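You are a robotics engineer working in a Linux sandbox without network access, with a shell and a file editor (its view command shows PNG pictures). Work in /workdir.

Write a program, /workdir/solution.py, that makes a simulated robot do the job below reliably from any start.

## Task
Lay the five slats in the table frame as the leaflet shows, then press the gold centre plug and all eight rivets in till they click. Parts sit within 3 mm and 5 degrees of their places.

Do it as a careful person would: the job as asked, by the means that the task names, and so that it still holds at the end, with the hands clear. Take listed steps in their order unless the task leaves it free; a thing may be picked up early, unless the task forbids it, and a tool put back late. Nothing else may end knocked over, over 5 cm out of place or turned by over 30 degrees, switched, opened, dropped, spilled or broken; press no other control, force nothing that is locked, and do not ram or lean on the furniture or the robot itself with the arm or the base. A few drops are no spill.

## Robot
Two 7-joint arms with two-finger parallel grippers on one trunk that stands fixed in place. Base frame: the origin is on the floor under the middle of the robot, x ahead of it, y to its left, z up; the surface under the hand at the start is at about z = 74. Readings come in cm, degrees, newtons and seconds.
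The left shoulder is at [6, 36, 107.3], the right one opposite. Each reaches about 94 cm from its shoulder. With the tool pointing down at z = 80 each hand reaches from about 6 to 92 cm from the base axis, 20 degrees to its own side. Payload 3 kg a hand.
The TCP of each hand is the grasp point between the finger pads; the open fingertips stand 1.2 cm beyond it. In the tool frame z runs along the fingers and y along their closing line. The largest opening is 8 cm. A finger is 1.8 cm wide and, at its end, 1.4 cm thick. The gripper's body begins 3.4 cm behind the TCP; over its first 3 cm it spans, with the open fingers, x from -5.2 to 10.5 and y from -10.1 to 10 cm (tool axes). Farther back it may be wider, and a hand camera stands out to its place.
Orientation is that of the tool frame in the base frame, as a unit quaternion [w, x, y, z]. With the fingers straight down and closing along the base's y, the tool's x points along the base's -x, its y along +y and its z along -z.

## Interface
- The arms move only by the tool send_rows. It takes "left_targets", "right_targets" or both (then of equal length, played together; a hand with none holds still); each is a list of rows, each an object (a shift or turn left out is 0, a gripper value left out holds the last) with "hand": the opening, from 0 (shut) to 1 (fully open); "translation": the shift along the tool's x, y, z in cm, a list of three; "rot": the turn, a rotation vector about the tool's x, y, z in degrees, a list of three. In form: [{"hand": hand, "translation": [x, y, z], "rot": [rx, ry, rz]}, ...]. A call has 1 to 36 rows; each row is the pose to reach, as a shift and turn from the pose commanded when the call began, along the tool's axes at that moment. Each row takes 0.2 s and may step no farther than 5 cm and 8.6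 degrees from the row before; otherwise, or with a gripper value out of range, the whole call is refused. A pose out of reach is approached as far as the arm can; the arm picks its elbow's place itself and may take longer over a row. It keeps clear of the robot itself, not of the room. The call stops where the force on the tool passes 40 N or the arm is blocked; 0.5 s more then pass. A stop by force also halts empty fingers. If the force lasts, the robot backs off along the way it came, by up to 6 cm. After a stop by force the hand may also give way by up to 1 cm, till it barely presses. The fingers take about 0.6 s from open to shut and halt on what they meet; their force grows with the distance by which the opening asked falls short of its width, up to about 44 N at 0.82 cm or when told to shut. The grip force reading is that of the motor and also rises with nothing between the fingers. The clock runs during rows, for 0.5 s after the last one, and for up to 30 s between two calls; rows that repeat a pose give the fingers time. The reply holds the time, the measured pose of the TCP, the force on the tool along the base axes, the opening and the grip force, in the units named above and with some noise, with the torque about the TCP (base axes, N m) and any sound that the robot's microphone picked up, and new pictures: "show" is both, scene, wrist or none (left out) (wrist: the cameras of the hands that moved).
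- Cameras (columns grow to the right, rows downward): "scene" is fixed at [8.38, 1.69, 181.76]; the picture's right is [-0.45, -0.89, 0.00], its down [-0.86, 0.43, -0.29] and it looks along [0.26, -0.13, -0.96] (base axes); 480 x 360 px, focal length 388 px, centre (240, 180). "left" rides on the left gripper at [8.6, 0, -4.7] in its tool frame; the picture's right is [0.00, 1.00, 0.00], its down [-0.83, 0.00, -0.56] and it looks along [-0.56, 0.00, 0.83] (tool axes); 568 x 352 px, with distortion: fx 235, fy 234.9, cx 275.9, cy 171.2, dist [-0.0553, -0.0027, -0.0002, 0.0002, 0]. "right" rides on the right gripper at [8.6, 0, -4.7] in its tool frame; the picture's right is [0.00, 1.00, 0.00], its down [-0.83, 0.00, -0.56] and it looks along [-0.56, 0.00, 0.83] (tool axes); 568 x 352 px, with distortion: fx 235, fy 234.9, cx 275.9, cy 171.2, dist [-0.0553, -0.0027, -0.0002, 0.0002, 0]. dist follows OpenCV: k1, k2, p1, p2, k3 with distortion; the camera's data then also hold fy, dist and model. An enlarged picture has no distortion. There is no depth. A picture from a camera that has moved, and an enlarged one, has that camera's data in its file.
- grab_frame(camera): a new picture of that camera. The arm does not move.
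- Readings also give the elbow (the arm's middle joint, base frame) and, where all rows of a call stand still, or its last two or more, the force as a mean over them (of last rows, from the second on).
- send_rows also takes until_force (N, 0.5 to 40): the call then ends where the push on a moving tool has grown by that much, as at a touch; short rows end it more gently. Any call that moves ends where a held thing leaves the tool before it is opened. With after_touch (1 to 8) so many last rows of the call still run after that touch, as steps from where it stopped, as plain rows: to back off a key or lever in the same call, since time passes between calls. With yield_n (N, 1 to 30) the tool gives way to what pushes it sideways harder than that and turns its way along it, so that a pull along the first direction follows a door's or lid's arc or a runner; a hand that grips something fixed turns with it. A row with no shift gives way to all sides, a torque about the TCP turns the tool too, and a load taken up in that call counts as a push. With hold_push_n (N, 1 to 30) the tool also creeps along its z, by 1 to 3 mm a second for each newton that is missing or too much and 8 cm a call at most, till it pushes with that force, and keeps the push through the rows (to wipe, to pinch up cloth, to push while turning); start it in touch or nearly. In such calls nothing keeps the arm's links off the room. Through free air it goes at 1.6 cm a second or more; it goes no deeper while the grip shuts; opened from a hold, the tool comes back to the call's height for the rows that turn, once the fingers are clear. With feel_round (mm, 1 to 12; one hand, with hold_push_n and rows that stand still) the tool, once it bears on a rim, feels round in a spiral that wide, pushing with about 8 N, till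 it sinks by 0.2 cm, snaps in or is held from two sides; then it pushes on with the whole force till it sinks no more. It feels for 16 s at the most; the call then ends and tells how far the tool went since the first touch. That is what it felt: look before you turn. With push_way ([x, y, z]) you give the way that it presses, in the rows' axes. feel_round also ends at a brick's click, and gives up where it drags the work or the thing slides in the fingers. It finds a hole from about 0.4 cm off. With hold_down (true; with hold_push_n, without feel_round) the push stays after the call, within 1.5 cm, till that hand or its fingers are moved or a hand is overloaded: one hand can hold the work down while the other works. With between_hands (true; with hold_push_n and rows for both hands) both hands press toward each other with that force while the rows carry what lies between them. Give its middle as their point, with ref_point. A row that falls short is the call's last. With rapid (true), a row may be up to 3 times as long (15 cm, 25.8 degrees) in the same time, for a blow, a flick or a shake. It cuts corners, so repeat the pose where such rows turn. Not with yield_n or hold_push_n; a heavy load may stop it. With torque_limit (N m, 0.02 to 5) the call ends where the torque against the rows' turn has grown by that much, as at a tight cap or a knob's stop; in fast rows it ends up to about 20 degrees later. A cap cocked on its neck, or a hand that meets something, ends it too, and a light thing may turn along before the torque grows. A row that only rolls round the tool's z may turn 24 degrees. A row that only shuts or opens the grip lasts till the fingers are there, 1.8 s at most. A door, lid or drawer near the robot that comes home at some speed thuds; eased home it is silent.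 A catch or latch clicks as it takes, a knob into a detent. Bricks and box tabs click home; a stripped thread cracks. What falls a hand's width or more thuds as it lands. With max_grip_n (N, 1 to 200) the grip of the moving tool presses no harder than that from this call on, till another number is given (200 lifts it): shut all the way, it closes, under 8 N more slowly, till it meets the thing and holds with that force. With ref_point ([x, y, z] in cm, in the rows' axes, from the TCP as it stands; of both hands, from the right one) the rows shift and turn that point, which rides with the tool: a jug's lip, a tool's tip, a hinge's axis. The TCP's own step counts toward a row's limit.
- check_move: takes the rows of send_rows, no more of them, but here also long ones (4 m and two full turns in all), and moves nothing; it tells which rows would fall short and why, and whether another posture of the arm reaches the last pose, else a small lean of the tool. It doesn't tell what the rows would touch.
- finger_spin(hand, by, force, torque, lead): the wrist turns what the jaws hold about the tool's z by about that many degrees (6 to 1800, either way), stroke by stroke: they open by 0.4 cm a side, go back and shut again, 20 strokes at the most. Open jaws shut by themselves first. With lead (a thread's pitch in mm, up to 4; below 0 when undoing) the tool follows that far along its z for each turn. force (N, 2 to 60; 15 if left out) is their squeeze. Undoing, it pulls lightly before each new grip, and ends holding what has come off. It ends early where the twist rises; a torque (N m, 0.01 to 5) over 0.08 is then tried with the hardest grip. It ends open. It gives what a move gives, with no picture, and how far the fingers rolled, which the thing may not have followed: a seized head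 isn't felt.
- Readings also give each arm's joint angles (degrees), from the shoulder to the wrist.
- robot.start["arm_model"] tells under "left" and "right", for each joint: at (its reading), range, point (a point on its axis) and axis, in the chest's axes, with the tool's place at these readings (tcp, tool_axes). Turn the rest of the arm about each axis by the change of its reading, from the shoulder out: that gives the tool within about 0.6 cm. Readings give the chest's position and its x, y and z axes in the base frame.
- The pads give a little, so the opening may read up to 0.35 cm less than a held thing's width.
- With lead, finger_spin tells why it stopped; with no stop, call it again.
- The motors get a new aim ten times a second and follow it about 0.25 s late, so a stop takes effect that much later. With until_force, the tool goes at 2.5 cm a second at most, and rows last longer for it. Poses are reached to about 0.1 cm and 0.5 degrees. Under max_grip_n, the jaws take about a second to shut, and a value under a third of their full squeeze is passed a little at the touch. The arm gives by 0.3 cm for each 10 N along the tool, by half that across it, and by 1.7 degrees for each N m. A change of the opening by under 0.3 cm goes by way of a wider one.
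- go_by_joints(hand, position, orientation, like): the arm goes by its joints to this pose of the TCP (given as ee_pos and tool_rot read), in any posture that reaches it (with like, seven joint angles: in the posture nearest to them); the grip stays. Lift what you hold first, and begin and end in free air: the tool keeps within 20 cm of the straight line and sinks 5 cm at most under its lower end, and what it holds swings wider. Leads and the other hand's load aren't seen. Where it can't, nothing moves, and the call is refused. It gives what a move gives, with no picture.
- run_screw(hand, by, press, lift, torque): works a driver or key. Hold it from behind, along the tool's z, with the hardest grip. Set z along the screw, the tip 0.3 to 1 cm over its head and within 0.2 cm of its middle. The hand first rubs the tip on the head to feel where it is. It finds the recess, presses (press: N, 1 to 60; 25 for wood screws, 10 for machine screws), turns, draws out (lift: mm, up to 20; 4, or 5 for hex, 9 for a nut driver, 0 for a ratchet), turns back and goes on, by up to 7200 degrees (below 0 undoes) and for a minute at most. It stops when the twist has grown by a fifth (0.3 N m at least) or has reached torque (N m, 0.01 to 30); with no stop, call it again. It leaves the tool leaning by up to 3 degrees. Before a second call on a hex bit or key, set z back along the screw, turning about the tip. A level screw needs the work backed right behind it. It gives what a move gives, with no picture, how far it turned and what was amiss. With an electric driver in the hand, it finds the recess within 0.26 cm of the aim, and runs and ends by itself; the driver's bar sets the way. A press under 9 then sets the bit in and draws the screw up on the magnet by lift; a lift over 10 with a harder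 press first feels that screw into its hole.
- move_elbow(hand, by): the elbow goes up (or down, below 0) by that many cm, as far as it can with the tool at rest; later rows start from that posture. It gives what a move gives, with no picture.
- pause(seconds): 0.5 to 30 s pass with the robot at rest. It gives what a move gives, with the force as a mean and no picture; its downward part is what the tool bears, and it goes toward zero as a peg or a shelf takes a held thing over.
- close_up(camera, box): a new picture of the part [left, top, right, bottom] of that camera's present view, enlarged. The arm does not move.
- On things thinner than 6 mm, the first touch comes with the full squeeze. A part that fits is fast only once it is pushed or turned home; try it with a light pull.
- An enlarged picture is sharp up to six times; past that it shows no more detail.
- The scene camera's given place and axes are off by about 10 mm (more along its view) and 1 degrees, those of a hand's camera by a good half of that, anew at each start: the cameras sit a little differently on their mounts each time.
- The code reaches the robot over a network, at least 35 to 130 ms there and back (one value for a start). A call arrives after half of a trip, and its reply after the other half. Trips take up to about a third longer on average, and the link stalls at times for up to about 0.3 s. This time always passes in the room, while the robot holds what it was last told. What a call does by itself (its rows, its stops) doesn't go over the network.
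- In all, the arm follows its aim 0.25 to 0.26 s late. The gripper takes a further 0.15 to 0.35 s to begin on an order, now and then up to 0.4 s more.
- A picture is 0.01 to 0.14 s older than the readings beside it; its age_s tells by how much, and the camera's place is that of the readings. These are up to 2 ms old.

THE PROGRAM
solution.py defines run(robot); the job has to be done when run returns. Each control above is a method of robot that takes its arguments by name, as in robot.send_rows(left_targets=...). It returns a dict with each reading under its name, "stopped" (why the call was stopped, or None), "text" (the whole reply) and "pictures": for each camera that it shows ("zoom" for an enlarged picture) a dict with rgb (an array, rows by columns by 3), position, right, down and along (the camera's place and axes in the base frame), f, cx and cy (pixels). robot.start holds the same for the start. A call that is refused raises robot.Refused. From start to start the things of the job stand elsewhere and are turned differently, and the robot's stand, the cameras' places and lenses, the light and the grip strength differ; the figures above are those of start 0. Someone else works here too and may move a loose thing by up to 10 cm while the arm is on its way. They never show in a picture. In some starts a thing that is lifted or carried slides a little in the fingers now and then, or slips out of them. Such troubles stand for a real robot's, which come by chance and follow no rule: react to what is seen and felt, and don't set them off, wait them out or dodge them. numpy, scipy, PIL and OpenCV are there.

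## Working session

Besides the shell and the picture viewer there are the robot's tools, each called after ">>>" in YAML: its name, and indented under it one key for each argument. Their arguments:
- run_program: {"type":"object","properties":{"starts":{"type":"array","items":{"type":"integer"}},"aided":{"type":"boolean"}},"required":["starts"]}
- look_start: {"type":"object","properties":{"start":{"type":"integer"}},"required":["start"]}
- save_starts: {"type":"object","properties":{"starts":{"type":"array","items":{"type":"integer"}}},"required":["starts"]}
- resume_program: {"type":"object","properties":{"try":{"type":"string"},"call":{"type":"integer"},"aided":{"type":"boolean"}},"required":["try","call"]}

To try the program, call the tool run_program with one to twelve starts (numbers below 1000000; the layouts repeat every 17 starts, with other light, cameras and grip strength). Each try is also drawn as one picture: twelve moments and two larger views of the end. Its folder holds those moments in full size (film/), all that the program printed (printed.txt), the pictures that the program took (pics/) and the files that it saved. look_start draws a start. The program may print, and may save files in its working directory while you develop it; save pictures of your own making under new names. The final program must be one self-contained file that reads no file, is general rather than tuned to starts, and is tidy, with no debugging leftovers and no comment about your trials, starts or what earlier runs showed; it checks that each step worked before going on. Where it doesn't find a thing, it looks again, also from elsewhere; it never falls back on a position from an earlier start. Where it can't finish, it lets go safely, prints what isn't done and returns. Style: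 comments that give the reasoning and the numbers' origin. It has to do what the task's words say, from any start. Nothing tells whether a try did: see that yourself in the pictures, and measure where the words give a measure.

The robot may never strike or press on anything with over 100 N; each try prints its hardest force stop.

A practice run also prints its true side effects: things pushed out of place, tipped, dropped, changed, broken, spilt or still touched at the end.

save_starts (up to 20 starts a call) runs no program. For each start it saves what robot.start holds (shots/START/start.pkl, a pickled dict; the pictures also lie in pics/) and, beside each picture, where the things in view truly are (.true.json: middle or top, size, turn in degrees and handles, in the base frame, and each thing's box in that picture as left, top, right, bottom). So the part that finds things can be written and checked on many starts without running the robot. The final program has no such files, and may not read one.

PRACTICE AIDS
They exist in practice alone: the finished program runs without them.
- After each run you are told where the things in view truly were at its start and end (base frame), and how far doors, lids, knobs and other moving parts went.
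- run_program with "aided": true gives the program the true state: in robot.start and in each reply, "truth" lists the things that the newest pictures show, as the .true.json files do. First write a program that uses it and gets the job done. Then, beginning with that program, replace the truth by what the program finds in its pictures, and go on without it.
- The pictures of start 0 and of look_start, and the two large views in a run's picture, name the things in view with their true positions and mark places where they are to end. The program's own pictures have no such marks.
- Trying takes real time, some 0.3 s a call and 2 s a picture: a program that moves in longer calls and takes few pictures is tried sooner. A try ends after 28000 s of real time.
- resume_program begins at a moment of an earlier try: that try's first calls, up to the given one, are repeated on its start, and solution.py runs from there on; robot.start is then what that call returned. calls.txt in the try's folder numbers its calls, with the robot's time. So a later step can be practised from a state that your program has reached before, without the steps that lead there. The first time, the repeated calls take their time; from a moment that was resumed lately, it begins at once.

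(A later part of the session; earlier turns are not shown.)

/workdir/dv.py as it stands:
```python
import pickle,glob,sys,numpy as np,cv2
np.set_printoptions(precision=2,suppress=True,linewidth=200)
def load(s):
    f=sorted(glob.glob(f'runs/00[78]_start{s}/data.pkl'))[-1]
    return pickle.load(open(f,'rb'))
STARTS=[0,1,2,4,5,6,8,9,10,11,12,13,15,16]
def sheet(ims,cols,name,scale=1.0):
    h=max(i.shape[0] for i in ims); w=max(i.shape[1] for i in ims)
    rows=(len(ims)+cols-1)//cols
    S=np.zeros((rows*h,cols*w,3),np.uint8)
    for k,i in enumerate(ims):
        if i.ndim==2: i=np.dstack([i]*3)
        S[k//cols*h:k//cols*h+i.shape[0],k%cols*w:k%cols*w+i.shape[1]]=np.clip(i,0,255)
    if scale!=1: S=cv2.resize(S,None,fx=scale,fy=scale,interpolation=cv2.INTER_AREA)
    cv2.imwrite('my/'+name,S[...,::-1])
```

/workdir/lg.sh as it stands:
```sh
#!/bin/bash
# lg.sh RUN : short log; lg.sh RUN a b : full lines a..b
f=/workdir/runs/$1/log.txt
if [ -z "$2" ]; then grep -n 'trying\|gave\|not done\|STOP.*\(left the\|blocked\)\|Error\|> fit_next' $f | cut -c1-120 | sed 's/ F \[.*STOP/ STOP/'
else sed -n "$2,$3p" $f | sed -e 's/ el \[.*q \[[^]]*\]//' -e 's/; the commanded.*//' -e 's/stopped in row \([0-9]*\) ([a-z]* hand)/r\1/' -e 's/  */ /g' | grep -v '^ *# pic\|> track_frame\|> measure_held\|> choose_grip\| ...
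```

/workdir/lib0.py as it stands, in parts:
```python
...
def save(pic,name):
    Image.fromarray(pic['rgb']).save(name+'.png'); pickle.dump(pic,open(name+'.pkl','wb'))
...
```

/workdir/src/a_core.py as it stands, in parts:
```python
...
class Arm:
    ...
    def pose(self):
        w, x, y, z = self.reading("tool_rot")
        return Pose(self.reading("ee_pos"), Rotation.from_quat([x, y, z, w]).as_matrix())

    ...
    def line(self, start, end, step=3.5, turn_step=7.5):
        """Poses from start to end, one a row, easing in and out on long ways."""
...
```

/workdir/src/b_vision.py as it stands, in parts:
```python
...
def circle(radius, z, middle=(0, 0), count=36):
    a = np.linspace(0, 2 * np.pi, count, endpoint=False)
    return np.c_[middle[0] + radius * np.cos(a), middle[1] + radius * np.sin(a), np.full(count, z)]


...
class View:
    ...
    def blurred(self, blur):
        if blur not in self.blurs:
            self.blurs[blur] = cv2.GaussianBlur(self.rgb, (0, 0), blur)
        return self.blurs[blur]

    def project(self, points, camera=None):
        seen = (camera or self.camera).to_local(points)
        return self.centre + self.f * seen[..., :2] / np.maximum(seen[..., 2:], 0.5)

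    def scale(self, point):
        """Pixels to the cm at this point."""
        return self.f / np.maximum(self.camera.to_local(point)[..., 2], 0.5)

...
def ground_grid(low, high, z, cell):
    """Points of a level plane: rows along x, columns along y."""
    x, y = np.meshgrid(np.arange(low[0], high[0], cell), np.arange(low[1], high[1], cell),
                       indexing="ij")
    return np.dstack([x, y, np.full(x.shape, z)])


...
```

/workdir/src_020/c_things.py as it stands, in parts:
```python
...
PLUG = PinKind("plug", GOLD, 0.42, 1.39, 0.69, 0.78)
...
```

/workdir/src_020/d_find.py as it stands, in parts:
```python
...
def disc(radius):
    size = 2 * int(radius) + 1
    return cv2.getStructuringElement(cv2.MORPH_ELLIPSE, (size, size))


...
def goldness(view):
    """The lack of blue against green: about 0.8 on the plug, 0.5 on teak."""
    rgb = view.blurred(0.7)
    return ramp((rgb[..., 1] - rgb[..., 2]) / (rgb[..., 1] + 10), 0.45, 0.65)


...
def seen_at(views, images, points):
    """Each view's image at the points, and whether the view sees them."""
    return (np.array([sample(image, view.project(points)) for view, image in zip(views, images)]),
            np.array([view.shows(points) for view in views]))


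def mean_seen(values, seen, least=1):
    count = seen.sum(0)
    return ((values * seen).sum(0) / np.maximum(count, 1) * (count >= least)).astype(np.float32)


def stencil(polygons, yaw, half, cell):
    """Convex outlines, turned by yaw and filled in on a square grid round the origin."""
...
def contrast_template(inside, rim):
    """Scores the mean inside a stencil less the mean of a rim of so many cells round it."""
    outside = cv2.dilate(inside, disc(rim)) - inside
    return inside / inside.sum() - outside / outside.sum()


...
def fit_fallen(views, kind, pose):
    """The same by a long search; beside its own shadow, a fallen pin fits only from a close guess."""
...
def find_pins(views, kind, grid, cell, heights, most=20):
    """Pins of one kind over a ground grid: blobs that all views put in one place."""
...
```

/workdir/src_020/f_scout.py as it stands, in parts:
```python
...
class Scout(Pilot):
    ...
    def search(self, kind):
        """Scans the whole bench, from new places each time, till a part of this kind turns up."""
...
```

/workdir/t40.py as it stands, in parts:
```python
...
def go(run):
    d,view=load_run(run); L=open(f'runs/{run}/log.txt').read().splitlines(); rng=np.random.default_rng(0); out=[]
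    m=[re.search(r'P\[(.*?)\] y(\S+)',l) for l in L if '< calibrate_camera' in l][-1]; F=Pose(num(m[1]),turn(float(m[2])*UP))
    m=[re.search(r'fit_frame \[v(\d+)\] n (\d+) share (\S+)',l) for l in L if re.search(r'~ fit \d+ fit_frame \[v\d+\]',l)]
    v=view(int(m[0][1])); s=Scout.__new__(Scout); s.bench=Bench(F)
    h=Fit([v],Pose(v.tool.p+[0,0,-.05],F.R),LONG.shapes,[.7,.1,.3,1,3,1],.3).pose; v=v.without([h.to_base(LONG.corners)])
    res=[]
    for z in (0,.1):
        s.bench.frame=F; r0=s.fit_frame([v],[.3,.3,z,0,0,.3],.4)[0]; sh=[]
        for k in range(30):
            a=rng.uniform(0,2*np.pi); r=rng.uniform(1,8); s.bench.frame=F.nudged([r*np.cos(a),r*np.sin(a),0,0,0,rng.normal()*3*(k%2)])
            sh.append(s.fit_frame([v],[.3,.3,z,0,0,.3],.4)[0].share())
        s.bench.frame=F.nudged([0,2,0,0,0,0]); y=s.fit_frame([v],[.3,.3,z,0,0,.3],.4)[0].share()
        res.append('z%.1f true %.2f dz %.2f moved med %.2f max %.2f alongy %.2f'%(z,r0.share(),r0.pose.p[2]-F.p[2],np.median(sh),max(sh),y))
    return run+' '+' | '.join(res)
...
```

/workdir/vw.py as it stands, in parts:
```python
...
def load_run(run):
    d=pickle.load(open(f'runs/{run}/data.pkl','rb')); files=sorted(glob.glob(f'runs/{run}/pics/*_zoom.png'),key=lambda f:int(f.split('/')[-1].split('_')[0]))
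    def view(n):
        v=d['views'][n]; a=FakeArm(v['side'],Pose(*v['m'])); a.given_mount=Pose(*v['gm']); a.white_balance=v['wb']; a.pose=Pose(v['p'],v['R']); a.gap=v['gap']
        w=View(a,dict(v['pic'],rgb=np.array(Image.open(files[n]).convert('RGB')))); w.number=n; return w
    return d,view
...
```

>>> run_program:
  starts: [110,111,112,113,114,115,116,117,118]
  aided: true

```text
start 110: the program ran to its end; ended at 1011 s after 718 calls; force stops 0; side effects: none; picture: runs/021_start110/film.png
truly, at the start (base frame, cm): long teak slat middle [46.0, 17.2, 75.8], turned -90.0 degrees; middling teak slat middle [46.0, 24.2, 75.8], turned 90.0 degrees; middling teak slat middle [46.0, -23.2, 75.8], turned -90.0 degrees; short teak slat middle [46.0, 31.2, 75.8], turned 90.0 degrees; short teak slat middle [46.0, -30.2, 75.8], turned -90.0 degrees; black push rivet middle [39.3, 44.1, 75.5], turned 170.0 degrees; black push rivet middle [62.0, 37.5, 76.6], turned -18.0 degrees; black push rivet middle [56.0, 46.7, 75.5], turned -91.0 degrees; black push rivet middle [61.1, 34.3, 76.6], turned 177.0 degrees; black push rivet middle [57.6, -35.6, 76.6], turned 76.0 degrees; black push rivet middle [44.9, -46.8, 75.5], turned -154.0 degrees; black push rivet middle [62.8, -23.3, 76.6], turned 70.0 degrees; black push rivet middle [57.0, -44.9, 76.6], turned 84.0 degrees; gold centre plug middle [49.5, -45.3, 76.6], turned 170.0 degrees; side table frame middle [46.0, -3.0, 77.1], turned -90.0 degrees; table leaflet middle [77.7, -1.4, 87.3], turned -94.0 degrees
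truly, at the end (base frame, cm): long teak slat middle [46.0, -3.0, 79.2], turned -90.0 degrees; middling teak slat middle [46.0, 2.5, 79.2], turned 90.0 degrees; middling teak slat middle [46.0, -8.5, 79.2], turned -90.0 degrees; short teak slat middle [45.9, 8.0, 79.2], turned 90.0 degrees; short teak slat middle [46.0, -14.0, 79.2], turned -90.0 degrees; black push rivet middle [40.8, 2.5, 79.3], turned 170.0 degrees; black push rivet middle [51.2, 2.5, 79.3], turned -62.0 degrees; black push rivet middle [51.2, 8.0, 79.3], turned -166.0 degrees; black push rivet middle [40.8, 8.0, 79.3], turned 177.0 degrees; black push rivet middle [51.2, -8.5, 79.3], turned 83.0 degrees; black push rivet middle [40.8, -8.5, 79.3], turned 147.0 degrees; black push rivet middle [51.2, -14.0, 79.3], turned 69.0 degrees; black push rivet middle [40.8, -14.0, 79.3], turned 84.0 degrees; gold centre plug middle [46.0, -3.0, 79.3], turned 170.0 degrees
done: all slats laid, all pins home
pictures 89 calls 629 snaps 9 other sounds []

start 111: the program ran to its end; ended at 1106 s after 745 calls; force stops 0; side effects: none; picture: runs/021_start111/film.png
truly, at the start (base frame, cm): long teak slat middle [61.0, 27.2, 75.8], turned -90.0 degrees; middling teak slat middle [61.0, 34.2, 75.8], turned 90.0 degrees; middling teak slat middle [61.0, -13.2, 75.8], turned -90.0 degrees; short teak slat middle [61.0, 41.2, 75.8], turned 90.0 degrees; short teak slat middle [67.3, -21.3, 75.8], turned 101.0 degrees; black push rivet middle [46.3, 45.4, 76.6], turned -73.0 degrees; black push rivet middle [43.8, 30.4, 75.3], turned -158.0 degrees; black push rivet middle [45.4, 39.2, 76.6], turned 84.0 degrees; black push rivet middle [67.4, 53.3, 75.5], turned 67.0 degrees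; black push rivet middle [64.2, -41.5, 75.5], turned 107.0 degrees; black push rivet middle [77.3, -29.1, 76.6], turned 42.0 degrees; black push rivet middle [49.9, -32.7, 76.6], turned 46.0 degrees; black push rivet middle [63.1, -29.4, 76.7], turned 111.0 degrees; gold centre plug middle [45.8, -25.8, 76.6], turned -78.0 degrees; side table frame middle [61.0, 7.0, 77.1], turned -90.0 degrees; table job board middle [61.0, 7.0, 75.7], turned -90.0 degrees
truly, at the end (base frame, cm): long teak slat middle [60.9, 7.0, 79.2], turned -90.0 degrees; middling teak slat middle [61.1, 12.5, 79.2], turned 90.0 degrees; middling teak slat middle [60.9, 1.5, 79.2], turned -90.0 degrees; short teak slat middle [61.0, 18.0, 79.2], turned 90.0 degrees; short teak slat middle [61.1, -4.0, 79.2], turned -90.0 degrees; black push rivet middle [55.8, 18.0, 79.3], turned -74.0 degrees; black push rivet middle [66.2, 18.0, 79.3], turned -164.0 degrees; black push rivet middle [66.2, 1.5, 79.3], turned 84.0 degrees; black push rivet middle [66.2, 12.5, 79.3], turned 67.0 degrees; black push rivet middle [55.8, 1.5, 79.3], turned 107.0 degrees; black push rivet middle [55.8, -4.0, 79.3], turned 44.0 degrees; black push rivet middle [66.2, -4.0, 79.3], turned 46.0 degrees; black push rivet middle [55.8, 12.5, 79.3], turned 79.0 degrees; gold centre plug middle [61.0, 7.0, 79.3], turned -79.0 degrees
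trying again: the middling slat is not where it was
trying again: the middling slat is not where it was
done: all slats laid, all pins home
pictures 99 calls 646 snaps 9 other sounds []

start 112: the program ran to its end; ended at 1361 s after 759 calls; force stops 0; side effects: none; picture: runs/021_start112/film.png
truly, at the start (base frame, cm): long teak slat middle [61.0, 27.2, 75.8], turned -90.0 degrees; middling teak slat middle [73.7, 36.9, 75.8], turned 89.0 degrees; middling teak slat middle [61.0, -13.2, 75.8], turned -90.0 degrees; short teak slat middle [46.1, 52.2, 75.6], turned 180.0 degrees; short teak slat middle [61.0, -20.2, 75.8], turned -90.0 degrees; black push rivet middle [59.1, 50.9, 75.5], turned -65.0 degrees; black push rivet middle [48.8, 32.4, 76.6], turned -65.0 degrees; black push rivet middle [76.3, 51.0, 75.5], turned 128.0 degrees; black push rivet middle [60.1, 54.0, 75.5], turned -18.0 degrees; black push rivet middle [75.6, -33.1, 76.6], turned 130.0 degrees; black push rivet middle [68.9, -34.3, 76.6], turned -138.0 degrees; black push rivet middle [61.1, -40.3, 75.5], turned -110.0 degrees; black push rivet middle [57.8, -24.9, 76.6], turned -133.0 degrees; gold centre plug middle [55.8, -37.1, 75.5], turned 134.0 degrees; side table frame middle [61.0, 7.0, 77.1], turned -90.0 degrees; table job board middle [61.0, 7.0, 75.7], turned -90.0 degrees
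truly, at the end (base frame, cm): long teak slat middle [61.0, 7.1, 79.2], turned -90.0 degrees; middling teak slat middle [61.0, 12.5, 79.2], turned 90.0 degrees; middling teak slat middle [61.0, 1.5, 79.2], turned -90.0 degrees; short teak slat middle [61.1, 18.0, 79.2], turned 90.0 degrees; short teak slat middle [61.1, -4.0, 79.2], turned -90.0 degrees; black push rivet middle [59.1, 50.9, 75.5], turned -65.0 degrees; black push rivet middle [48.8, 32.4, 76.6], turned -65.0 degrees; black push rivet middle [76.3, 51.0, 75.5], turned 128.0 degrees; black push rivet middle [60.1, 54.0, 75.5], turned -18.0 degrees; black push rivet middle [75.6, -33.1, 76.6], turned 130.0 degrees; black push rivet middle [68.9, -34.3, 76.6], turned -138.0 degrees; black push rivet middle [61.1, -40.3, 75.5], turned -110.0 degrees; black push rivet middle [57.8, -24.9, 76.6], turned -133.0 degrees; gold centre plug middle [57.1, -39.2, 75.1], turned 157.0 degrees
trying again: stopped in row 2 (right hand): the held thing left the tool
gave up: no plug is to be found
not done: plug, rivet, rivet, rivet, rivet, rivet, rivet, rivet, rivet
pictures 119 calls 640 snaps 0 other sounds [" ['thud'"]

start 113: the program ran to its end; ended at 2741 s after 1637 calls; force stops 0; side effects: none; picture: runs/021_start113/film.png
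truly, at the start (base frame, cm): long teak slat middle [51.0, 17.2, 75.8], turned -90.0 degrees; middling teak slat middle [51.0, 24.2, 75.8], turned 90.0 degrees; middling teak slat middle [51.0, -23.2, 75.8], turned -90.0 degrees; short teak slat middle [44.5, 32.6, 75.8], turned 94.0 degrees; short teak slat middle [51.0, -30.2, 75.8], turned -90.0 degrees; black push rivet middle [58.6, 47.2, 75.5], turned -141.0 degrees; black push rivet middle [47.7, 43.5, 75.5], turned -155.0 degrees; black push rivet middle [58.3, 30.0, 76.6], turned -178.0 degrees; black push rivet middle [53.3, 41.1, 75.5], turned 130.0 degrees; black push rivet middle [46.5, -43.5, 76.6], turned -129.0 degrees; black push rivet middle [63.5, -40.5, 76.6], turned -149.0 degrees; black push rivet middle [59.5, -45.0, 76.6], turned 4.0 degrees; black push rivet middle [39.7, -35.5, 76.6], turned 76.0 degrees; gold centre plug middle [54.0, -50.1, 75.5], turned 43.0 degrees; side table frame middle [51.0, -3.0, 77.1], turned -90.0 degrees; table leaflet middle [81.9, -1.5, 87.3], turned -93.0 degrees
truly, at the end (base frame, cm): long teak slat middle [50.9, -3.0, 79.2], turned -90.0 degrees; middling teak slat middle [51.0, 2.5, 79.2], turned 90.0 degrees; middling teak slat middle [51.0, -8.5, 79.2], turned -90.0 degrees; short teak slat middle [51.0, 8.0, 79.2], turned 90.0 degrees; short teak slat middle [51.1, -14.0, 79.2], turned -90.0 degrees; black push rivet middle [45.8, 2.5, 79.3], turned 144.0 degrees; black push rivet middle [45.8, 8.0, 79.3], turned -155.0 degrees; black push rivet middle [56.2, 8.0, 79.3], turned -178.0 degrees; black push rivet middle [45.8, -8.5, 79.3], turned 40.0 degrees; black push rivet middle [56.2, 2.5, 79.3], turned -131.0 degrees; black push rivet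 middle [56.2, -8.5, 79.3], turned -149.0 degrees; black push rivet middle [45.8, -14.0, 79.3], turned 4.0 degrees; black push rivet middle [56.2, -14.0, 79.3], turned 76.0 degrees; gold centre plug middle [51.0, -3.0, 79.3], turned 43.0 degrees
trying again: the rivet is not where it was
trying again: the rivet is not where it was
trying again: the rivet is not where it was
trying again: the rivet is not where it was
done: all slats laid, all pins home
pictures 227 calls 1410 snaps 9 other sounds []

start 114: the program ran to its end; ended at 1001 s after 705 calls; force stops 0; side effects: none; picture: runs/021_start114/film.png
truly, at the start (base frame, cm): long teak slat middle [56.0, 12.2, 75.8], turned -90.0 degrees; middling teak slat middle [56.0, 19.2, 75.8], turned 90.0 degrees; middling teak slat middle [56.0, -28.2, 75.8], turned -90.0 degrees; short teak slat middle [71.4, 39.0, 75.5], turned 14.0 degrees; short teak slat middle [56.0, -35.2, 75.8], turned -90.0 degrees; black push rivet middle [49.5, 38.8, 75.5], turned 4.0 degrees; black push rivet middle [42.1, 31.7, 76.6], turned -45.0 degrees; black push rivet middle [58.4, 38.3, 75.5], turned 113.0 degrees; black push rivet middle [49.2, 26.8, 76.6], turned -84.0 degrees; black push rivet middle [46.8, -46.3, 76.6], turned -149.0 degrees; black push rivet middle [58.4, -49.6, 76.6], turned 108.0 degrees; black push rivet middle [51.4, -55.7, 75.5], turned -32.0 degrees; black push rivet middle [70.5, -41.3, 76.6], turned 84.0 degrees; gold centre plug middle [63.1, -52.0, 75.5], turned 93.0 degrees; side table frame middle [56.0, -8.0, 77.1], turned -90.0 degrees; table job board middle [56.0, -8.0, 75.7], turned -90.0 degrees
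truly, at the end (base frame, cm): long teak slat middle [55.9, -8.0, 79.2], turned -90.0 degrees; middling teak slat middle [56.0, -2.5, 79.2], turned 90.0 degrees; middling teak slat middle [56.0, -13.5, 79.2], turned -90.0 degrees; short teak slat middle [56.0, 3.0, 79.2], turned 90.0 degrees; short teak slat middle [56.0, -19.0, 79.2], turned -90.0 degrees; black push rivet middle [50.8, -2.5, 79.3], turned -3.0 degrees; black push rivet middle [50.8, 3.0, 79.3], turned -45.0 degrees; black push rivet middle [50.8, -13.5, 79.3], turned 113.0 degrees; black push rivet middle [61.2, 3.0, 79.3], turned -84.0 degrees; black push rivet middle [61.2, -13.5, 79.3], turned 155.0 degrees; black push rivet middle [61.2, -2.5, 79.3], turned 123.0 degrees; black push rivet middle [61.2, -19.0, 79.3], turned -27.0 degrees; black push rivet middle [50.8, -19.0, 79.3], turned 84.0 degrees; gold centre plug middle [56.0, -8.0, 79.3], turned 93.0 degrees
done: all slats laid, all pins home
pictures 89 calls 616 snaps 9 other sounds []

start 115: the program ran to its end; ended at 1074 s after 729 calls; force stops 0; side effects: none; picture: runs/021_start115/film.png
truly, at the start (base frame, cm): long teak slat middle [46.0, 12.2, 75.8], turned -90.0 degrees; middling teak slat middle [46.0, 19.2, 75.8], turned 90.0 degrees; middling teak slat middle [46.0, -28.2, 75.8], turned -90.0 degrees; short teak slat middle [57.3, 40.8, 74.7], turned -90.0 degrees; short teak slat middle [46.0, -35.2, 75.8], turned -90.0 degrees; black push rivet middle [38.5, 37.3, 75.5], turned -4.0 degrees; black push rivet middle [56.6, 29.0, 76.6], turned 132.0 degrees; black push rivet middle [41.3, 25.6, 76.6], turned -109.0 degrees; black push rivet middle [35.3, 40.7, 75.5], turned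 -91.0 degrees; black push rivet middle [62.2, -33.8, 76.6], turned 106.0 degrees; black push rivet middle [29.5, -39.8, 76.6], turned 24.0 degrees; black push rivet middle [46.5, -54.0, 75.5], turned -178.0 degrees; black push rivet middle [59.1, -34.3, 76.6], turned 168.0 degrees; gold centre plug middle [54.3, -51.8, 75.5], turned -60.0 degrees; side table frame middle [46.0, -8.0, 77.1], turned -90.0 degrees; table job board middle [46.0, -8.0, 75.7], turned -90.0 degrees
truly, at the end (base frame, cm): long teak slat middle [45.9, -8.0, 79.2], turned -90.0 degrees; middling teak slat middle [46.0, -2.5, 79.2], turned 90.0 degrees; middling teak slat middle [46.0, -13.5, 79.2], turned -90.0 degrees; short teak slat middle [45.9, 3.0, 79.2], turned 90.0 degrees; short teak slat middle [46.1, -19.0, 79.2], turned -90.0 degrees; black push rivet middle [40.8, -2.5, 79.3], turned -4.0 degrees; black push rivet middle [51.2, -2.5, 79.3], turned 147.0 degrees; black push rivet middle [40.8, 3.0, 79.3], turned -109.0 degrees; black push rivet middle [51.2, 3.0, 79.3], turned -62.0 degrees; black push rivet middle [40.8, -19.0, 79.3], turned 106.0 degrees; black push rivet middle [51.2, -19.0, 79.3], turned 25.0 degrees; black push rivet middle [40.8, -13.5, 79.3], turned -178.0 degrees; black push rivet middle [51.2, -13.5, 79.3], turned 168.0 degrees; gold centre plug middle [46.0, -8.0, 79.3], turned -60.0 degrees
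done: all slats laid, all pins home
pictures 89 calls 640 snaps 9 other sounds []

start 116: the program ran to its end; ended at 1150 s after 788 calls; force stops 0; side effects: none; picture: runs/021_start116/film.png
truly, at the start (base frame, cm): long teak slat middle [56.0, 12.2, 75.8], turned -90.0 degrees; middling teak slat middle [56.0, 19.2, 75.8], turned 90.0 degrees; middling teak slat middle [56.0, -28.2, 75.8], turned -90.0 degrees; short teak slat middle [56.0, 26.2, 75.8], turned 90.0 degrees; short teak slat middle [56.0, -35.2, 75.8], turned -90.0 degrees; black push rivet middle [59.9, 38.2, 75.5], turned -37.0 degrees; black push rivet middle [48.0, 39.7, 75.5], turned 103.0 degrees; black push rivet middle [40.4, 24.9, 76.6], turned 18.0 degrees; black push rivet middle [58.5, 42.4, 75.5], turned 108.0 degrees; black push rivet middle [51.6, -44.9, 76.6], turned -76.0 degrees; black push rivet middle [47.9, -50.0, 76.6], turned 69.0 degrees; black push rivet middle [53.2, -49.7, 76.6], turned -153.0 degrees; black push rivet middle [64.0, -46.3, 76.6], turned -124.0 degrees; gold centre plug middle [39.4, -44.2, 76.6], turned 167.0 degrees; side table frame middle [56.0, -8.0, 77.1], turned -90.0 degrees; table job board middle [56.0, -8.0, 75.7], turned -90.0 degrees
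truly, at the end (base frame, cm): long teak slat middle [56.0, -8.0, 79.2], turned -90.0 degrees; middling teak slat middle [56.1, -2.5, 79.2], turned 90.0 degrees; middling teak slat middle [56.0, -13.5, 79.2], turned -90.0 degrees; short teak slat middle [56.0, 3.0, 79.2], turned 90.0 degrees; short teak slat middle [56.0, -19.0, 79.2], turned -90.0 degrees; black push rivet middle [50.8, -13.5, 79.3], turned -33.0 degrees; black push rivet middle [61.2, 3.0, 79.3], turned 95.0 degrees; black push rivet middle [50.8, 3.0, 79.3], turned 13.0 degrees; black push rivet middle [50.8, -2.5, 79.3], turned 18.0 degrees; black push rivet middle [61.2, -2.5, 79.3], turned -153.0 degrees; black push rivet middle [50.8, -19.0, 79.3], turned 76.0 degrees; black push rivet middle [61.2, -13.5, 79.3], turned -168.0 degrees; black push rivet middle [61.2, -19.0, 79.3], turned -51.0 degrees; gold centre plug middle [56.0, -8.0, 79.3], turned 167.0 degrees
trying again: the short slat is not where it was
trying again: the short slat is not where it was
done: all slats laid, all pins home
pictures 99 calls 689 snaps 9 other sounds []

start 117: the program ran to its end; ended at 1085 s after 761 calls; force stops 0; side effects: none; picture: runs/021_start117/film.png
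truly, at the start (base frame, cm): long teak slat middle [46.0, 17.2, 75.8], turned -90.0 degrees; middling teak slat middle [46.0, 24.2, 75.8], turned 90.0 degrees; middling teak slat middle [46.0, -23.2, 75.8], turned -90.0 degrees; short teak slat middle [46.0, 31.2, 75.8], turned 90.0 degrees; short teak slat middle [46.0, -30.2, 75.8], turned -90.0 degrees; black push rivet middle [48.6, 43.0, 75.5], turned -159.0 degrees; black push rivet middle [32.2, 34.0, 76.6], turned -83.0 degrees; black push rivet middle [33.3, 41.5, 75.5], turned 142.0 degrees; black push rivet middle [44.2, 45.1, 75.5], turned -27.0 degrees; black push rivet middle [39.4, -47.4, 75.5], turned 93.0 degrees; black push rivet middle [42.8, -43.9, 76.6], turned 67.0 degrees; black push rivet middle [36.0, -46.4, 75.2], turned 7.0 degrees; black push rivet middle [62.4, -23.8, 76.6], turned -73.0 degrees; gold centre plug middle [61.7, -34.7, 76.6], turned 86.0 degrees; side table frame middle [46.0, -3.0, 77.1], turned -90.0 degrees; table job board middle [46.0, -3.0, 75.7], turned -90.0 degrees
truly, at the end (base frame, cm): long teak slat middle [45.9, -3.0, 79.2], turned -90.0 degrees; middling teak slat middle [46.1, 2.5, 79.2], turned 90.0 degrees; middling teak slat middle [46.0, -8.5, 79.2], turned -90.0 degrees; short teak slat middle [46.0, 8.0, 79.2], turned 90.0 degrees; short teak slat middle [45.9, -13.9, 79.2], turned -90.0 degrees; black push rivet middle [40.8, -8.5, 79.3], turned 171.0 degrees; black push rivet middle [51.2, 8.0, 79.3], turned -38.0 degrees; black push rivet middle [40.8, 8.0, 79.3], turned 142.0 degrees; black push rivet middle [40.8, 2.5, 79.3], turned -26.0 degrees; black push rivet middle [40.8, -14.0, 79.3], turned 79.0 degrees; black push rivet middle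 [51.2, -8.5, 79.3], turned 67.0 degrees; black push rivet middle [51.2, -14.0, 79.3], turned 15.0 degrees; black push rivet middle [51.2, 2.5, 79.3], turned -73.0 degrees; gold centre plug middle [46.0, -3.0, 79.3], turned 86.0 degrees
done: all slats laid, all pins home
pictures 89 calls 672 snaps 9 other sounds []

start 118: the program ran to its end; ended at 1109 s after 715 calls; force stops 0; side effects: none; picture: runs/021_start118/film.png
truly, at the start (base frame, cm): long teak slat middle [61.0, 17.2, 75.8], turned -90.0 degrees; middling teak slat middle [64.0, 23.9, 75.8], turned 96.0 degrees; middling teak slat middle [61.0, -23.2, 75.8], turned -90.0 degrees; short teak slat middle [61.0, 31.2, 75.8], turned 90.0 degrees; short teak slat middle [61.0, -30.2, 75.8], turned -90.0 degrees; black push rivet middle [66.7, 47.0, 75.5], turned 91.0 degrees; black push rivet middle [63.6, 46.5, 75.5], turned 25.0 degrees; black push rivet middle [71.2, 41.0, 75.5], turned -128.0 degrees; black push rivet middle [49.9, 41.1, 75.5], turned -95.0 degrees; black push rivet middle [75.5, -39.5, 76.6], turned 34.0 degrees; black push rivet middle [74.2, -34.9, 76.6], turned -82.0 degrees; black push rivet middle [69.6, -49.0, 75.5], turned -83.0 degrees; black push rivet middle [51.3, -40.8, 76.6], turned 30.0 degrees; gold centre plug middle [46.4, -38.6, 76.6], turned 145.0 degrees; side table frame middle [61.0, -3.0, 77.1], turned -90.0 degrees; table job board middle [61.0, -3.0, 75.7], turned -90.0 degrees
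truly, at the end (base frame, cm): long teak slat middle [60.9, -3.0, 79.2], turned -90.0 degrees; middling teak slat middle [60.9, 2.5, 79.2], turned 90.0 degrees; middling teak slat middle [61.0, -8.5, 79.2], turned -90.0 degrees; short teak slat middle [61.0, 8.0, 79.2], turned 90.0 degrees; short teak slat middle [61.0, -14.0, 79.2], turned -90.0 degrees; black push rivet middle [66.2, 8.0, 79.3], turned 46.0 degrees; black push rivet middle [55.8, 8.0, 79.3], turned -50.0 degrees; black push rivet middle [55.8, -8.5, 79.3], turned -158.0 degrees; black push rivet middle [55.8, 2.5, 79.3], turned -95.0 degrees; black push rivet middle [66.2, 2.5, 79.3], turned 34.0 degrees; black push rivet middle [55.8, -14.0, 79.3], turned -97.0 degrees; black push rivet middle [66.2, -8.5, 79.3], turned -83.0 degrees; black push rivet middle [66.2, -14.0, 79.3], turned -15.0 degrees; gold centre plug middle [61.0, -3.0, 79.3], turned 147.0 degrees
done: all slats laid, all pins home
pictures 89 calls 626 snaps 9 other sounds []
```

```bash
cd /workdir; ./lg.sh 021_start112 | tail -6; n=$(grep -n 'left the tool' runs/021_start112/log.txt | head -1 | cut -d: -f1); grep -v '^ *\. t\|^ *# pic\|~ fit' <(tail -n +$((n-12)) runs/021_start112/log.txt) | cut -c1-140 | head -40; sed -n "$((n-4)),$((n+1))p" runs/021_start112/log.txt | cut -c1-170; grep -n '# picture' runs/021_start112/log.txt | awk -F: -v n=$n '$1>n' | head -7; cat vw.py
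```

```text
533:> fit_next plug
568:   . t507   r 8 [ 55.92 -36.79  86.36] y0 l0 F [-0.1  0.7 -0.2] gap 0.00 el [ 21. -36. 136.] q [ -1  13   0 138   1 
572:trying again: stopped in row 2 (right hand): the held thing left the tool; the commanded pose is now the measured on
611:> fit_next plug
1120:gave up: no plug is to be found
1127:not done: plug, rivet, rivet, rivet, rivet, rivet, rivet, rivet, rivet
  > pick <plug P[ 55.84 -37.08  76.55] y0.0 l0.0 q0.81 f1> right Grip(P[0.   0.   0.85] y180.0 l0.0 open 4.2 c0.0)
 > set_pin right
  > hover right 4.70 [1.50, 2.50, 1.50]
   !! hover stopped in row 2 (right hand): the held thing left the tool; the commanded pose is now the measured one
  !! set_pin stopped in row 2 (right hand): the held thing left the tool; the commanded pose is now the measured one
 !! fit_next stopped in row 2 (right hand): the held thing left the tool; the commanded pose is now the measured one
trying again: stopped in row 2 (right hand): the held thing left the tool; the commanded pose is now the measured one
> recover
 > scan right [ 55.98 -36.96  75.04] [17, 17] 0
 < scan None P[93.69  6.38 73.94] y2.4 l0.0
      <rivet P[48.81 32.44 77.56] y0.0 l0.0 q0.93 f0>
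      <rivet P[76.44 51.04 76.41] y0.0 l0.0 q0.88 f0>
      <rivet P[60.22 54.1  76.34] y0.0 l0.0 q0.87 f0>
      <rivet P[59.18 50.91 76.45] y0.0 l0.0 q0.82 f0>
      <rivet P[ 75.67 -33.09  77.64] y0.0 l0.0 q0.90 f0>
      <rivet P[ 61.11 -40.27  76.56] y0.0 l0.0 q0.96 f0>
      <rivet P[ 68.93 -34.29  77.68] y0.0 l0.0 q0.94 f0>
      <rivet P[ 57.85 -24.93  77.68] y0.0 l0.0 q0.94 f0> cpu 8.9
> fit_next plug
 > locate plug
  > search plug
   > scan left [65.08 39.02 75.04] [26, 30] 20
   < scan None P[93.72  6.29 73.94] y1.6 l0.0
      <rivet P[ 75.67 -33.09  77.64] y0.0 l0.0 q0.90 f0>
      <rivet P[ 61.11 -40.27  76.56] y0.0 l0.0 q0.96 f0>
      <rivet P[ 68.93 -34.29  77.68] y0.0 l0.0 q0.94 f0>
      <rivet P[ 57.85 -24.93  77.68] y0.0 l0.0 q0.94 f0>
      <rivet P[48.81 32.44 77.59] y0.0 l0.0 q0.92 f0>
      <rivet P[76.36 51.   76.49] y0.0 l0.0 q0.90 f0>
      <rivet P[60.16 54.04 76.55] y0.0 l0.0 q0.87 f0> cpu 34.0
   > scan right [ 64.99 -24.98  75.04] [26, 30] 20
   < scan None P[93.84  6.4  73.94] y2.4 l0.0
      <rivet P[48.81 32.44 77.59] y0.0 l0.0 q0.92 f0>
      <rivet P[76.36 51.   76.49] y0.0 l0.0 q0.90 f0>
      <rivet P[60.16 54.04 76.55] y0.0 l0.0 q0.87 f0>
      <rivet P[ 68.95 -34.29  77.68] y0.0 l0.0 q0.90 f0>
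      <rivet P[ 75.67 -33.11  77.59] y0.0 l0.0 q0.88 f0>
      <rivet P[ 61.15 -40.28  76.49] y0.0 l0.0 q0.87 f0>
      <rivet P[ 57.86 -24.89  77.67] y0.0 l0.0 q0.65 f0> cpu 36.0
   > scan right [61.04  7.02 75.04] [20, 20] 20
   . t505   r 5 [ 55.95 -37.12  80.08] y0 l0 F [0.9 0.  0.6] gap 2.62 el [ 25. -36. 133.] q [ -1  22   0 137   1  22  -2]  
 > set_pin right
  > hover right 4.70 [1.50, 2.50, 1.50]
   . t506  HEARD ['thud'] r 2 [ 55.87 -37.35  86.38] y0 l0 F [ 0.4 -0.9 -0.1] gap 0.00 el [ 21. -36. 136.] q [ -1  12   0 138   0  30  -2]  
   . t507   r 8 [ 55.92 -36.79  86.36] y0 l0 F [-0.1  0.7 -0.2] gap 0.00 el [ 21. -36. 136.] q [ -1  13   0 138   1  30  -2]  STOP stopped in row 2 (right hand): the held
   !! hover stopped in row 2 (right hand): the held thing left the tool; the commanded pose is now the measured one
578:  # picture 54 f210
582:  # picture 55 f230
586:  # picture 56 f249
592:  # picture 57 f232
601:  # picture 58 f211
625:    # picture 59 f180
631:    # picture 60 f228
"""vw.py RUN out cols items...   item: v12 (view) or f7 (fit overlay)"""
import sys,pickle,glob
from off import *
from PIL import Image
def load_run(run):
    d=pickle.load(open(f'runs/{run}/data.pkl','rb')); files=sorted(glob.glob(f'runs/{run}/pics/*_zoom.png'),key=lambda f:int(f.split('/')[-1].split('_')[0]))
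    def view(n):
        v=d['views'][n]; a=FakeArm(v['side'],Pose(*v['m'])); a.given_mount=Pose(*v['gm']); a.white_balance=v['wb']; a.pose=Pose(v['p'],v['R']); a.gap=v['gap']
        w=View(a,dict(v['pic'],rgb=np.array(Image.open(files[n]).convert('RGB')))); w.number=n; return w
    return d,view
if __name__=='__main__':
    d,view=load_run(sys.argv[1]); ims=[]
    for it in sys.argv[4:]:
        n=int(it[1:])
        if it[0]=='v': ims.append(np.clip(view(n).rgb,0,255).astype(np.uint8))
        else:
            f=d['fits'][n]; at=0
            for k,c in zip(f['views'],f['counts']):
                v=view(k); im=np.clip(v.rgb,0,255).astype(np.uint8).copy()
                for u,h in zip(v.project(Pose(*f['pose']).to_base(f['points'][at:at+c])),f['hits'][at:at+c]): cv2.circle(im,(int(round(u[0])),int(round(u[1]))),1,(0,255,255) if h else (255,0,0),-1)
                at+=c; ims.append(im)
    sheet(ims,int(sys.argv[3]),sys.argv[2])
```

```bash
cd /workdir; python3 vw.py 021_start112 a.png 3 v54 v55 v56 v57 v58
```

```text
(no output)
```

View /workdir/my/a.png

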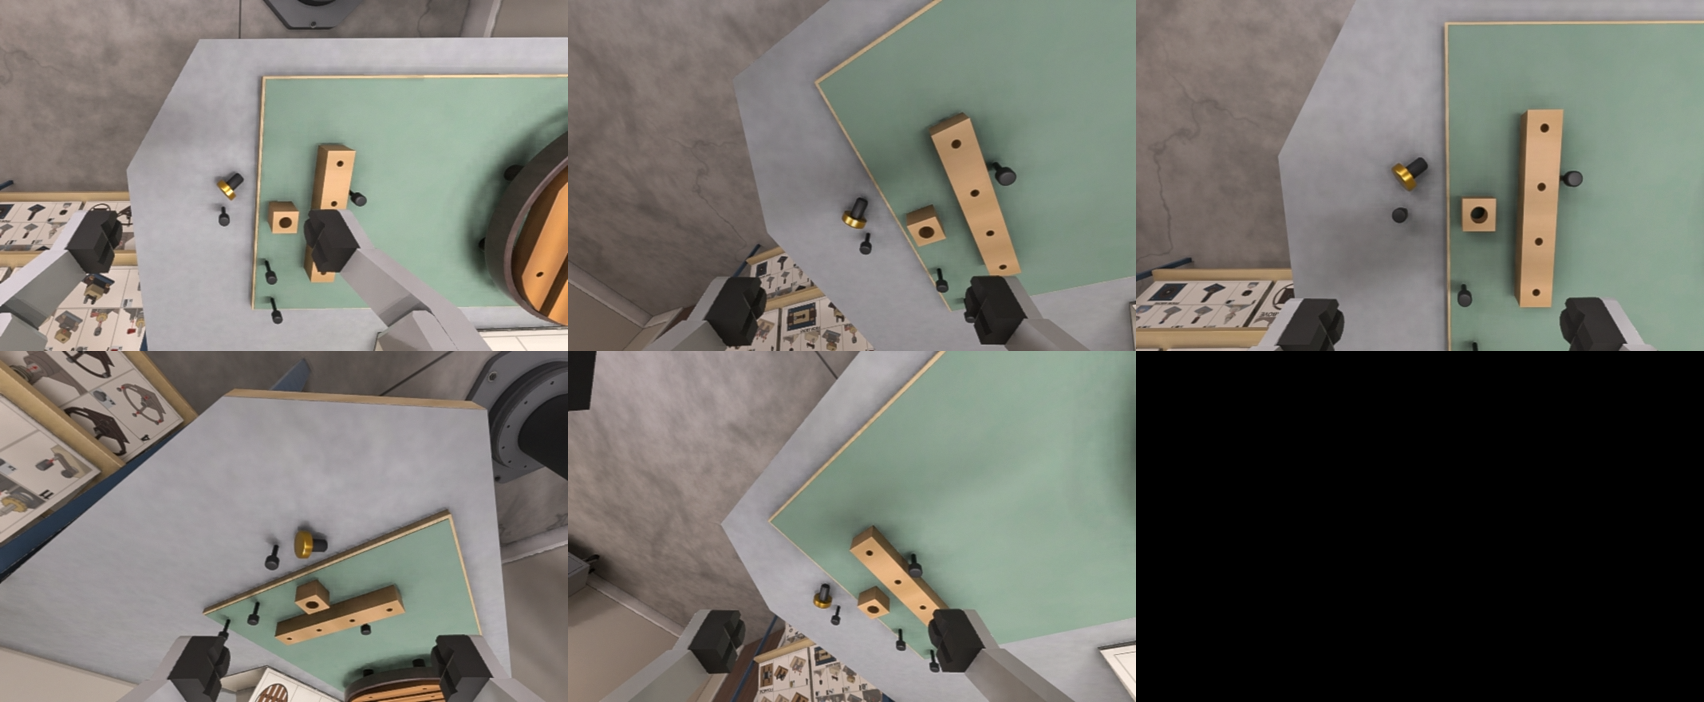

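```bash
cd /workdir; cat off.py | head -30; cat > t42.py <<'E'
from vw import *
import off, solution as S
d,view=load_run('021_start112')
orig=S.fit_head
def fh(views,black,kind,head):
    p=orig(views,black,kind,head); print('  head',head.round(2),'->',p.pose.p.round(2),p.pose.R[:,2].round(2),'q %.2f'%p.quality, file=sys.stderr); 
    q=S.fit_fallen(views,kind,p.pose); print('    long',q.pose.p.round(2),q.pose.R[:,2].round(2),'q %.2f'%q.quality, file=sys.stderr)
    return p
S.fit_head=fh
for ns in (range(54,59),range(64,69),range(79,84),range(94,99),range(109,114)):
    views=[view(n) for n in ns]
    grid=S.ground_grid((39,-54),(73,-20),73.94,0.2)
    heights=np.arange(0.7,9,0.5)
    heads=[S.goldness(v) for v in views]
    blob=S.contrast_template(S.stencil([S.circle(0.4*S.PLUG.width,0)],0,3,0.2),0.9/0.2)
    sc=[]
    for h in heights:
        values,seen=S.seen_at(views,heads,grid+h*S.UP)
        values=np.array([cv2.filter2D(l,-1,blob) for l in values]); seen=np.array([cv2.erode(l.astype(np.uint8),S.disc(3.5)) for l in seen])
        sc.append(S.mean_seen(np.sqrt(np.maximum(values,0)),seen,least=2)**2)
    sc=np.array(sc); i=np.unravel_index(sc.argmax(),sc.shape); print(ns,'best %.2f'%sc[i],grid[i[1:]]+heights[i[0]]*S.UP,file=sys.stderr)
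    print(len(S.find_pins(views,S.PLUG,grid,0.2,heights)),file=sys.stderr)
E
python3 t42.py
```

```text
"""offline harness: fake arms on saved views"""
from dv import *
import glob as _g
src=''.join(open(f).read() for f in sorted(_g.glob('src/[a-g]_*.py')))
exec(compile(src,'src','exec'),globals())
class FakeArm:
    def __init__(s,side,mount):
        s.side=side; s.mount=s.given_mount=mount; s.white_balance=np.ones(3,np.float32); s.sign=1 if side=='left' else -1
def views_of(d):
    arms={}; out=[]
    for v in d['views']:
        a=arms.setdefault(v['side'],FakeArm(v['side'],Pose(v['mp'],v['mR'])))
        a.pose=Pose(v['p'],v['R']); a.gap=v['gap']
        w=View(a,v['pic']); w.tag=v['tag']; w.truth=v['truth']; out.append(w)
    return arms,out
def truth(d,key): return [t for t in d['truth'] if key in t['name']]
def draw(view,items,k=1,edges=None,mask=False):
    im=np.clip(view.rgb,0,255).astype(np.uint8).copy()
    if mask: im[view.free==0]//=2
    im=cv2.resize(im,None,fx=k,fy=k,interpolation=cv2.INTER_CUBIC)
    for pose,shapes in items:
        P,N,S=outline(view,pose,shapes); u=(view.project(pose.to_base(P))+.5)*k-.5
        for a in u: cv2.circle(im,(int(round(a[0])),int(round(a[1]))),0,(0,255,255),-1)
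    if edges is not None:
        for a in (edges.pixels[edges.found]+.5)*k-.5: cv2.circle(im,(int(round(a[0])),int(round(a[1]))),0,(255,0,0),-1)
    return im
def calibrated(s):
    cal=pickle.load(open('my/cal.pkl','rb')); d=load(s); arms,V=views_of(d)
    for side,a in arms.items():
        c=cal[s,side]; a.mount=Pose(*c[:2]); a.F=Pose(*c[2:])range(54, 59) best 0.20 [ 57.6  -40.    75.64]
0
range(64, 69) best 0.07 [ 57.8  -40.2   75.14]
0
range(79, 84) best 0.06 [ 57.8  -40.    75.64]
0
range(94, 99) best 0.14 [ 57.8  -40.    75.64]
0
range(109, 114) best 0.07 [ 57.8  -40.    75.64]
0
```

```bash
cd /workdir; cat > t43.py <<'E'
from vw import *
d,view=load_run('021_start112')
P=np.array([57.7,-40,75.3]); ims=[]
for row in (list(range(54,59))+list(range(64,69)),list(range(79,84))+list(range(94,99))):
    a=[];b=[]
    for n in row:
        v=view(n); u=v.project(P); r=int(3.5*v.scale(P))+1
        crop=lambda im: cv2.resize(cv2.getRectSubPix(im.astype(np.float32),(2*r,2*r),tuple(map(float,u))),(140,140),interpolation=cv2.INTER_NEAREST)
        a.append(np.clip(crop(v.rgb),0,255).astype(np.uint8)); b.append(np.repeat((255*crop(goldness(v)*v.free))[...,None],3,2).astype(np.uint8))
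    ims+=a+b
sheet(ims,10,'a.png')
print(view(54).arm.white_balance)
E
python3 t43.py
```

```text
[1.02 1.   1.02]
```

View /workdir/my/a.png

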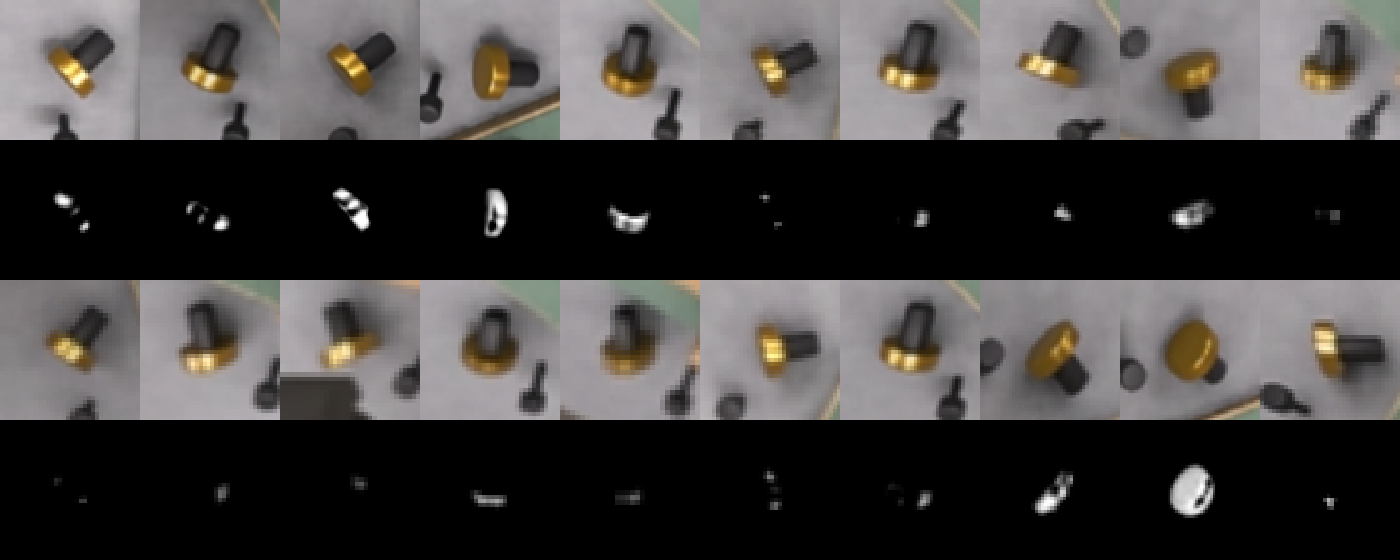

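```bash
cd /workdir; cat > t44.py <<'E'
from vw import *
import re
# colour statistics in scan views: plug pixels against everything else
def feats(v):
    rgb=v.blurred(0.7); R,G,B=rgb[...,0],rgb[...,1],rgb[...,2]
    return (R-G)/(G+10),(G-B)/(G+10)
H={}
def acc(key,a,b):
    H[key]=H.get(key,0)+np.histogram2d(b.ravel(),a.ravel(),bins=[np.arange(-.1,1.01,.01),np.arange(-.3,1.01,.01)])[0]
for run in sorted(glob.glob('runs/02[01]_start*')):
    run=run.split('/')[1]; d,view=load_run(run); log=open(f'runs/{run}/log.txt').read()
    m=re.search(r'<plug P\[\s*(\S+)\s+(\S+)\s+(\S+?)\s*\]',log); P=np.array(m.groups(),float)
    for n in list(range(6,11))+list(range(16,21)):
        v=view(n); a,b=feats(v); u=v.project(P); yy,xx=np.mgrid[:a.shape[0],:a.shape[1]]
        r=np.hypot(xx-u[0],yy-u[1])/v.scale(P)
        if n>15: acc('gold',a[r<1.2],b[r<1.2])
        # bench only
        mask=np.zeros(a.shape,np.uint8); g=ground_grid((P[0]-25,-60),(P[0]+25,60),75,0.1).reshape(-1,3); px=v.project(g).astype(int); ok=(px>=0).all(1)&(px[:,0]<a.shape[1])&(px[:,1]<a.shape[0]); mask[px[ok,1],px[ok,0]]=1
        k=(r>3)&(mask>0)&(v.free>0); acc('rest',a[k],b[k])
d,view=load_run('021_start112'); P=np.array([57.7,-40,75.3])
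for n in list(range(54,59))+list(range(64,69))+list(range(79,84))+list(range(94,99)):
    v=view(n); a,b=feats(v); u=v.project(P); yy,xx=np.mgrid[:a.shape[0],:a.shape[1]]
    r=np.hypot(xx-u[0],yy-u[1])/v.scale(P); acc('lying',a[r<1.2],b[r<1.2])
im=np.dstack([np.log1p(H['rest'])/np.log1p(2000),np.log1p(H['gold'])/np.log1p(30),np.log1p(H['lying'])/np.log1p(5)])
im=cv2.resize((np.clip(im,0,1)*255).astype(np.uint8)[::-1],None,fx=6,fy=6,interpolation=cv2.INTER_NEAREST)
for t in np.arange(-.2,1.01,.2):
    x=int((t+.3)*600); cv2.line(im,(x,0),(x,660),(90,90,90)); cv2.putText(im,'%.1f'%t,(x,655),0,.4,(255,255,255))
    y=int(660-(t+.1)*600); cv2.line(im,(0,y),(780,y),(90,90,90)); cv2.putText(im,'%.1f'%t,(0,y),0,.4,(255,255,255))
Image.fromarray(im).save('my/a.png')
E
python3 t44.py
```

```text
(no output)
```

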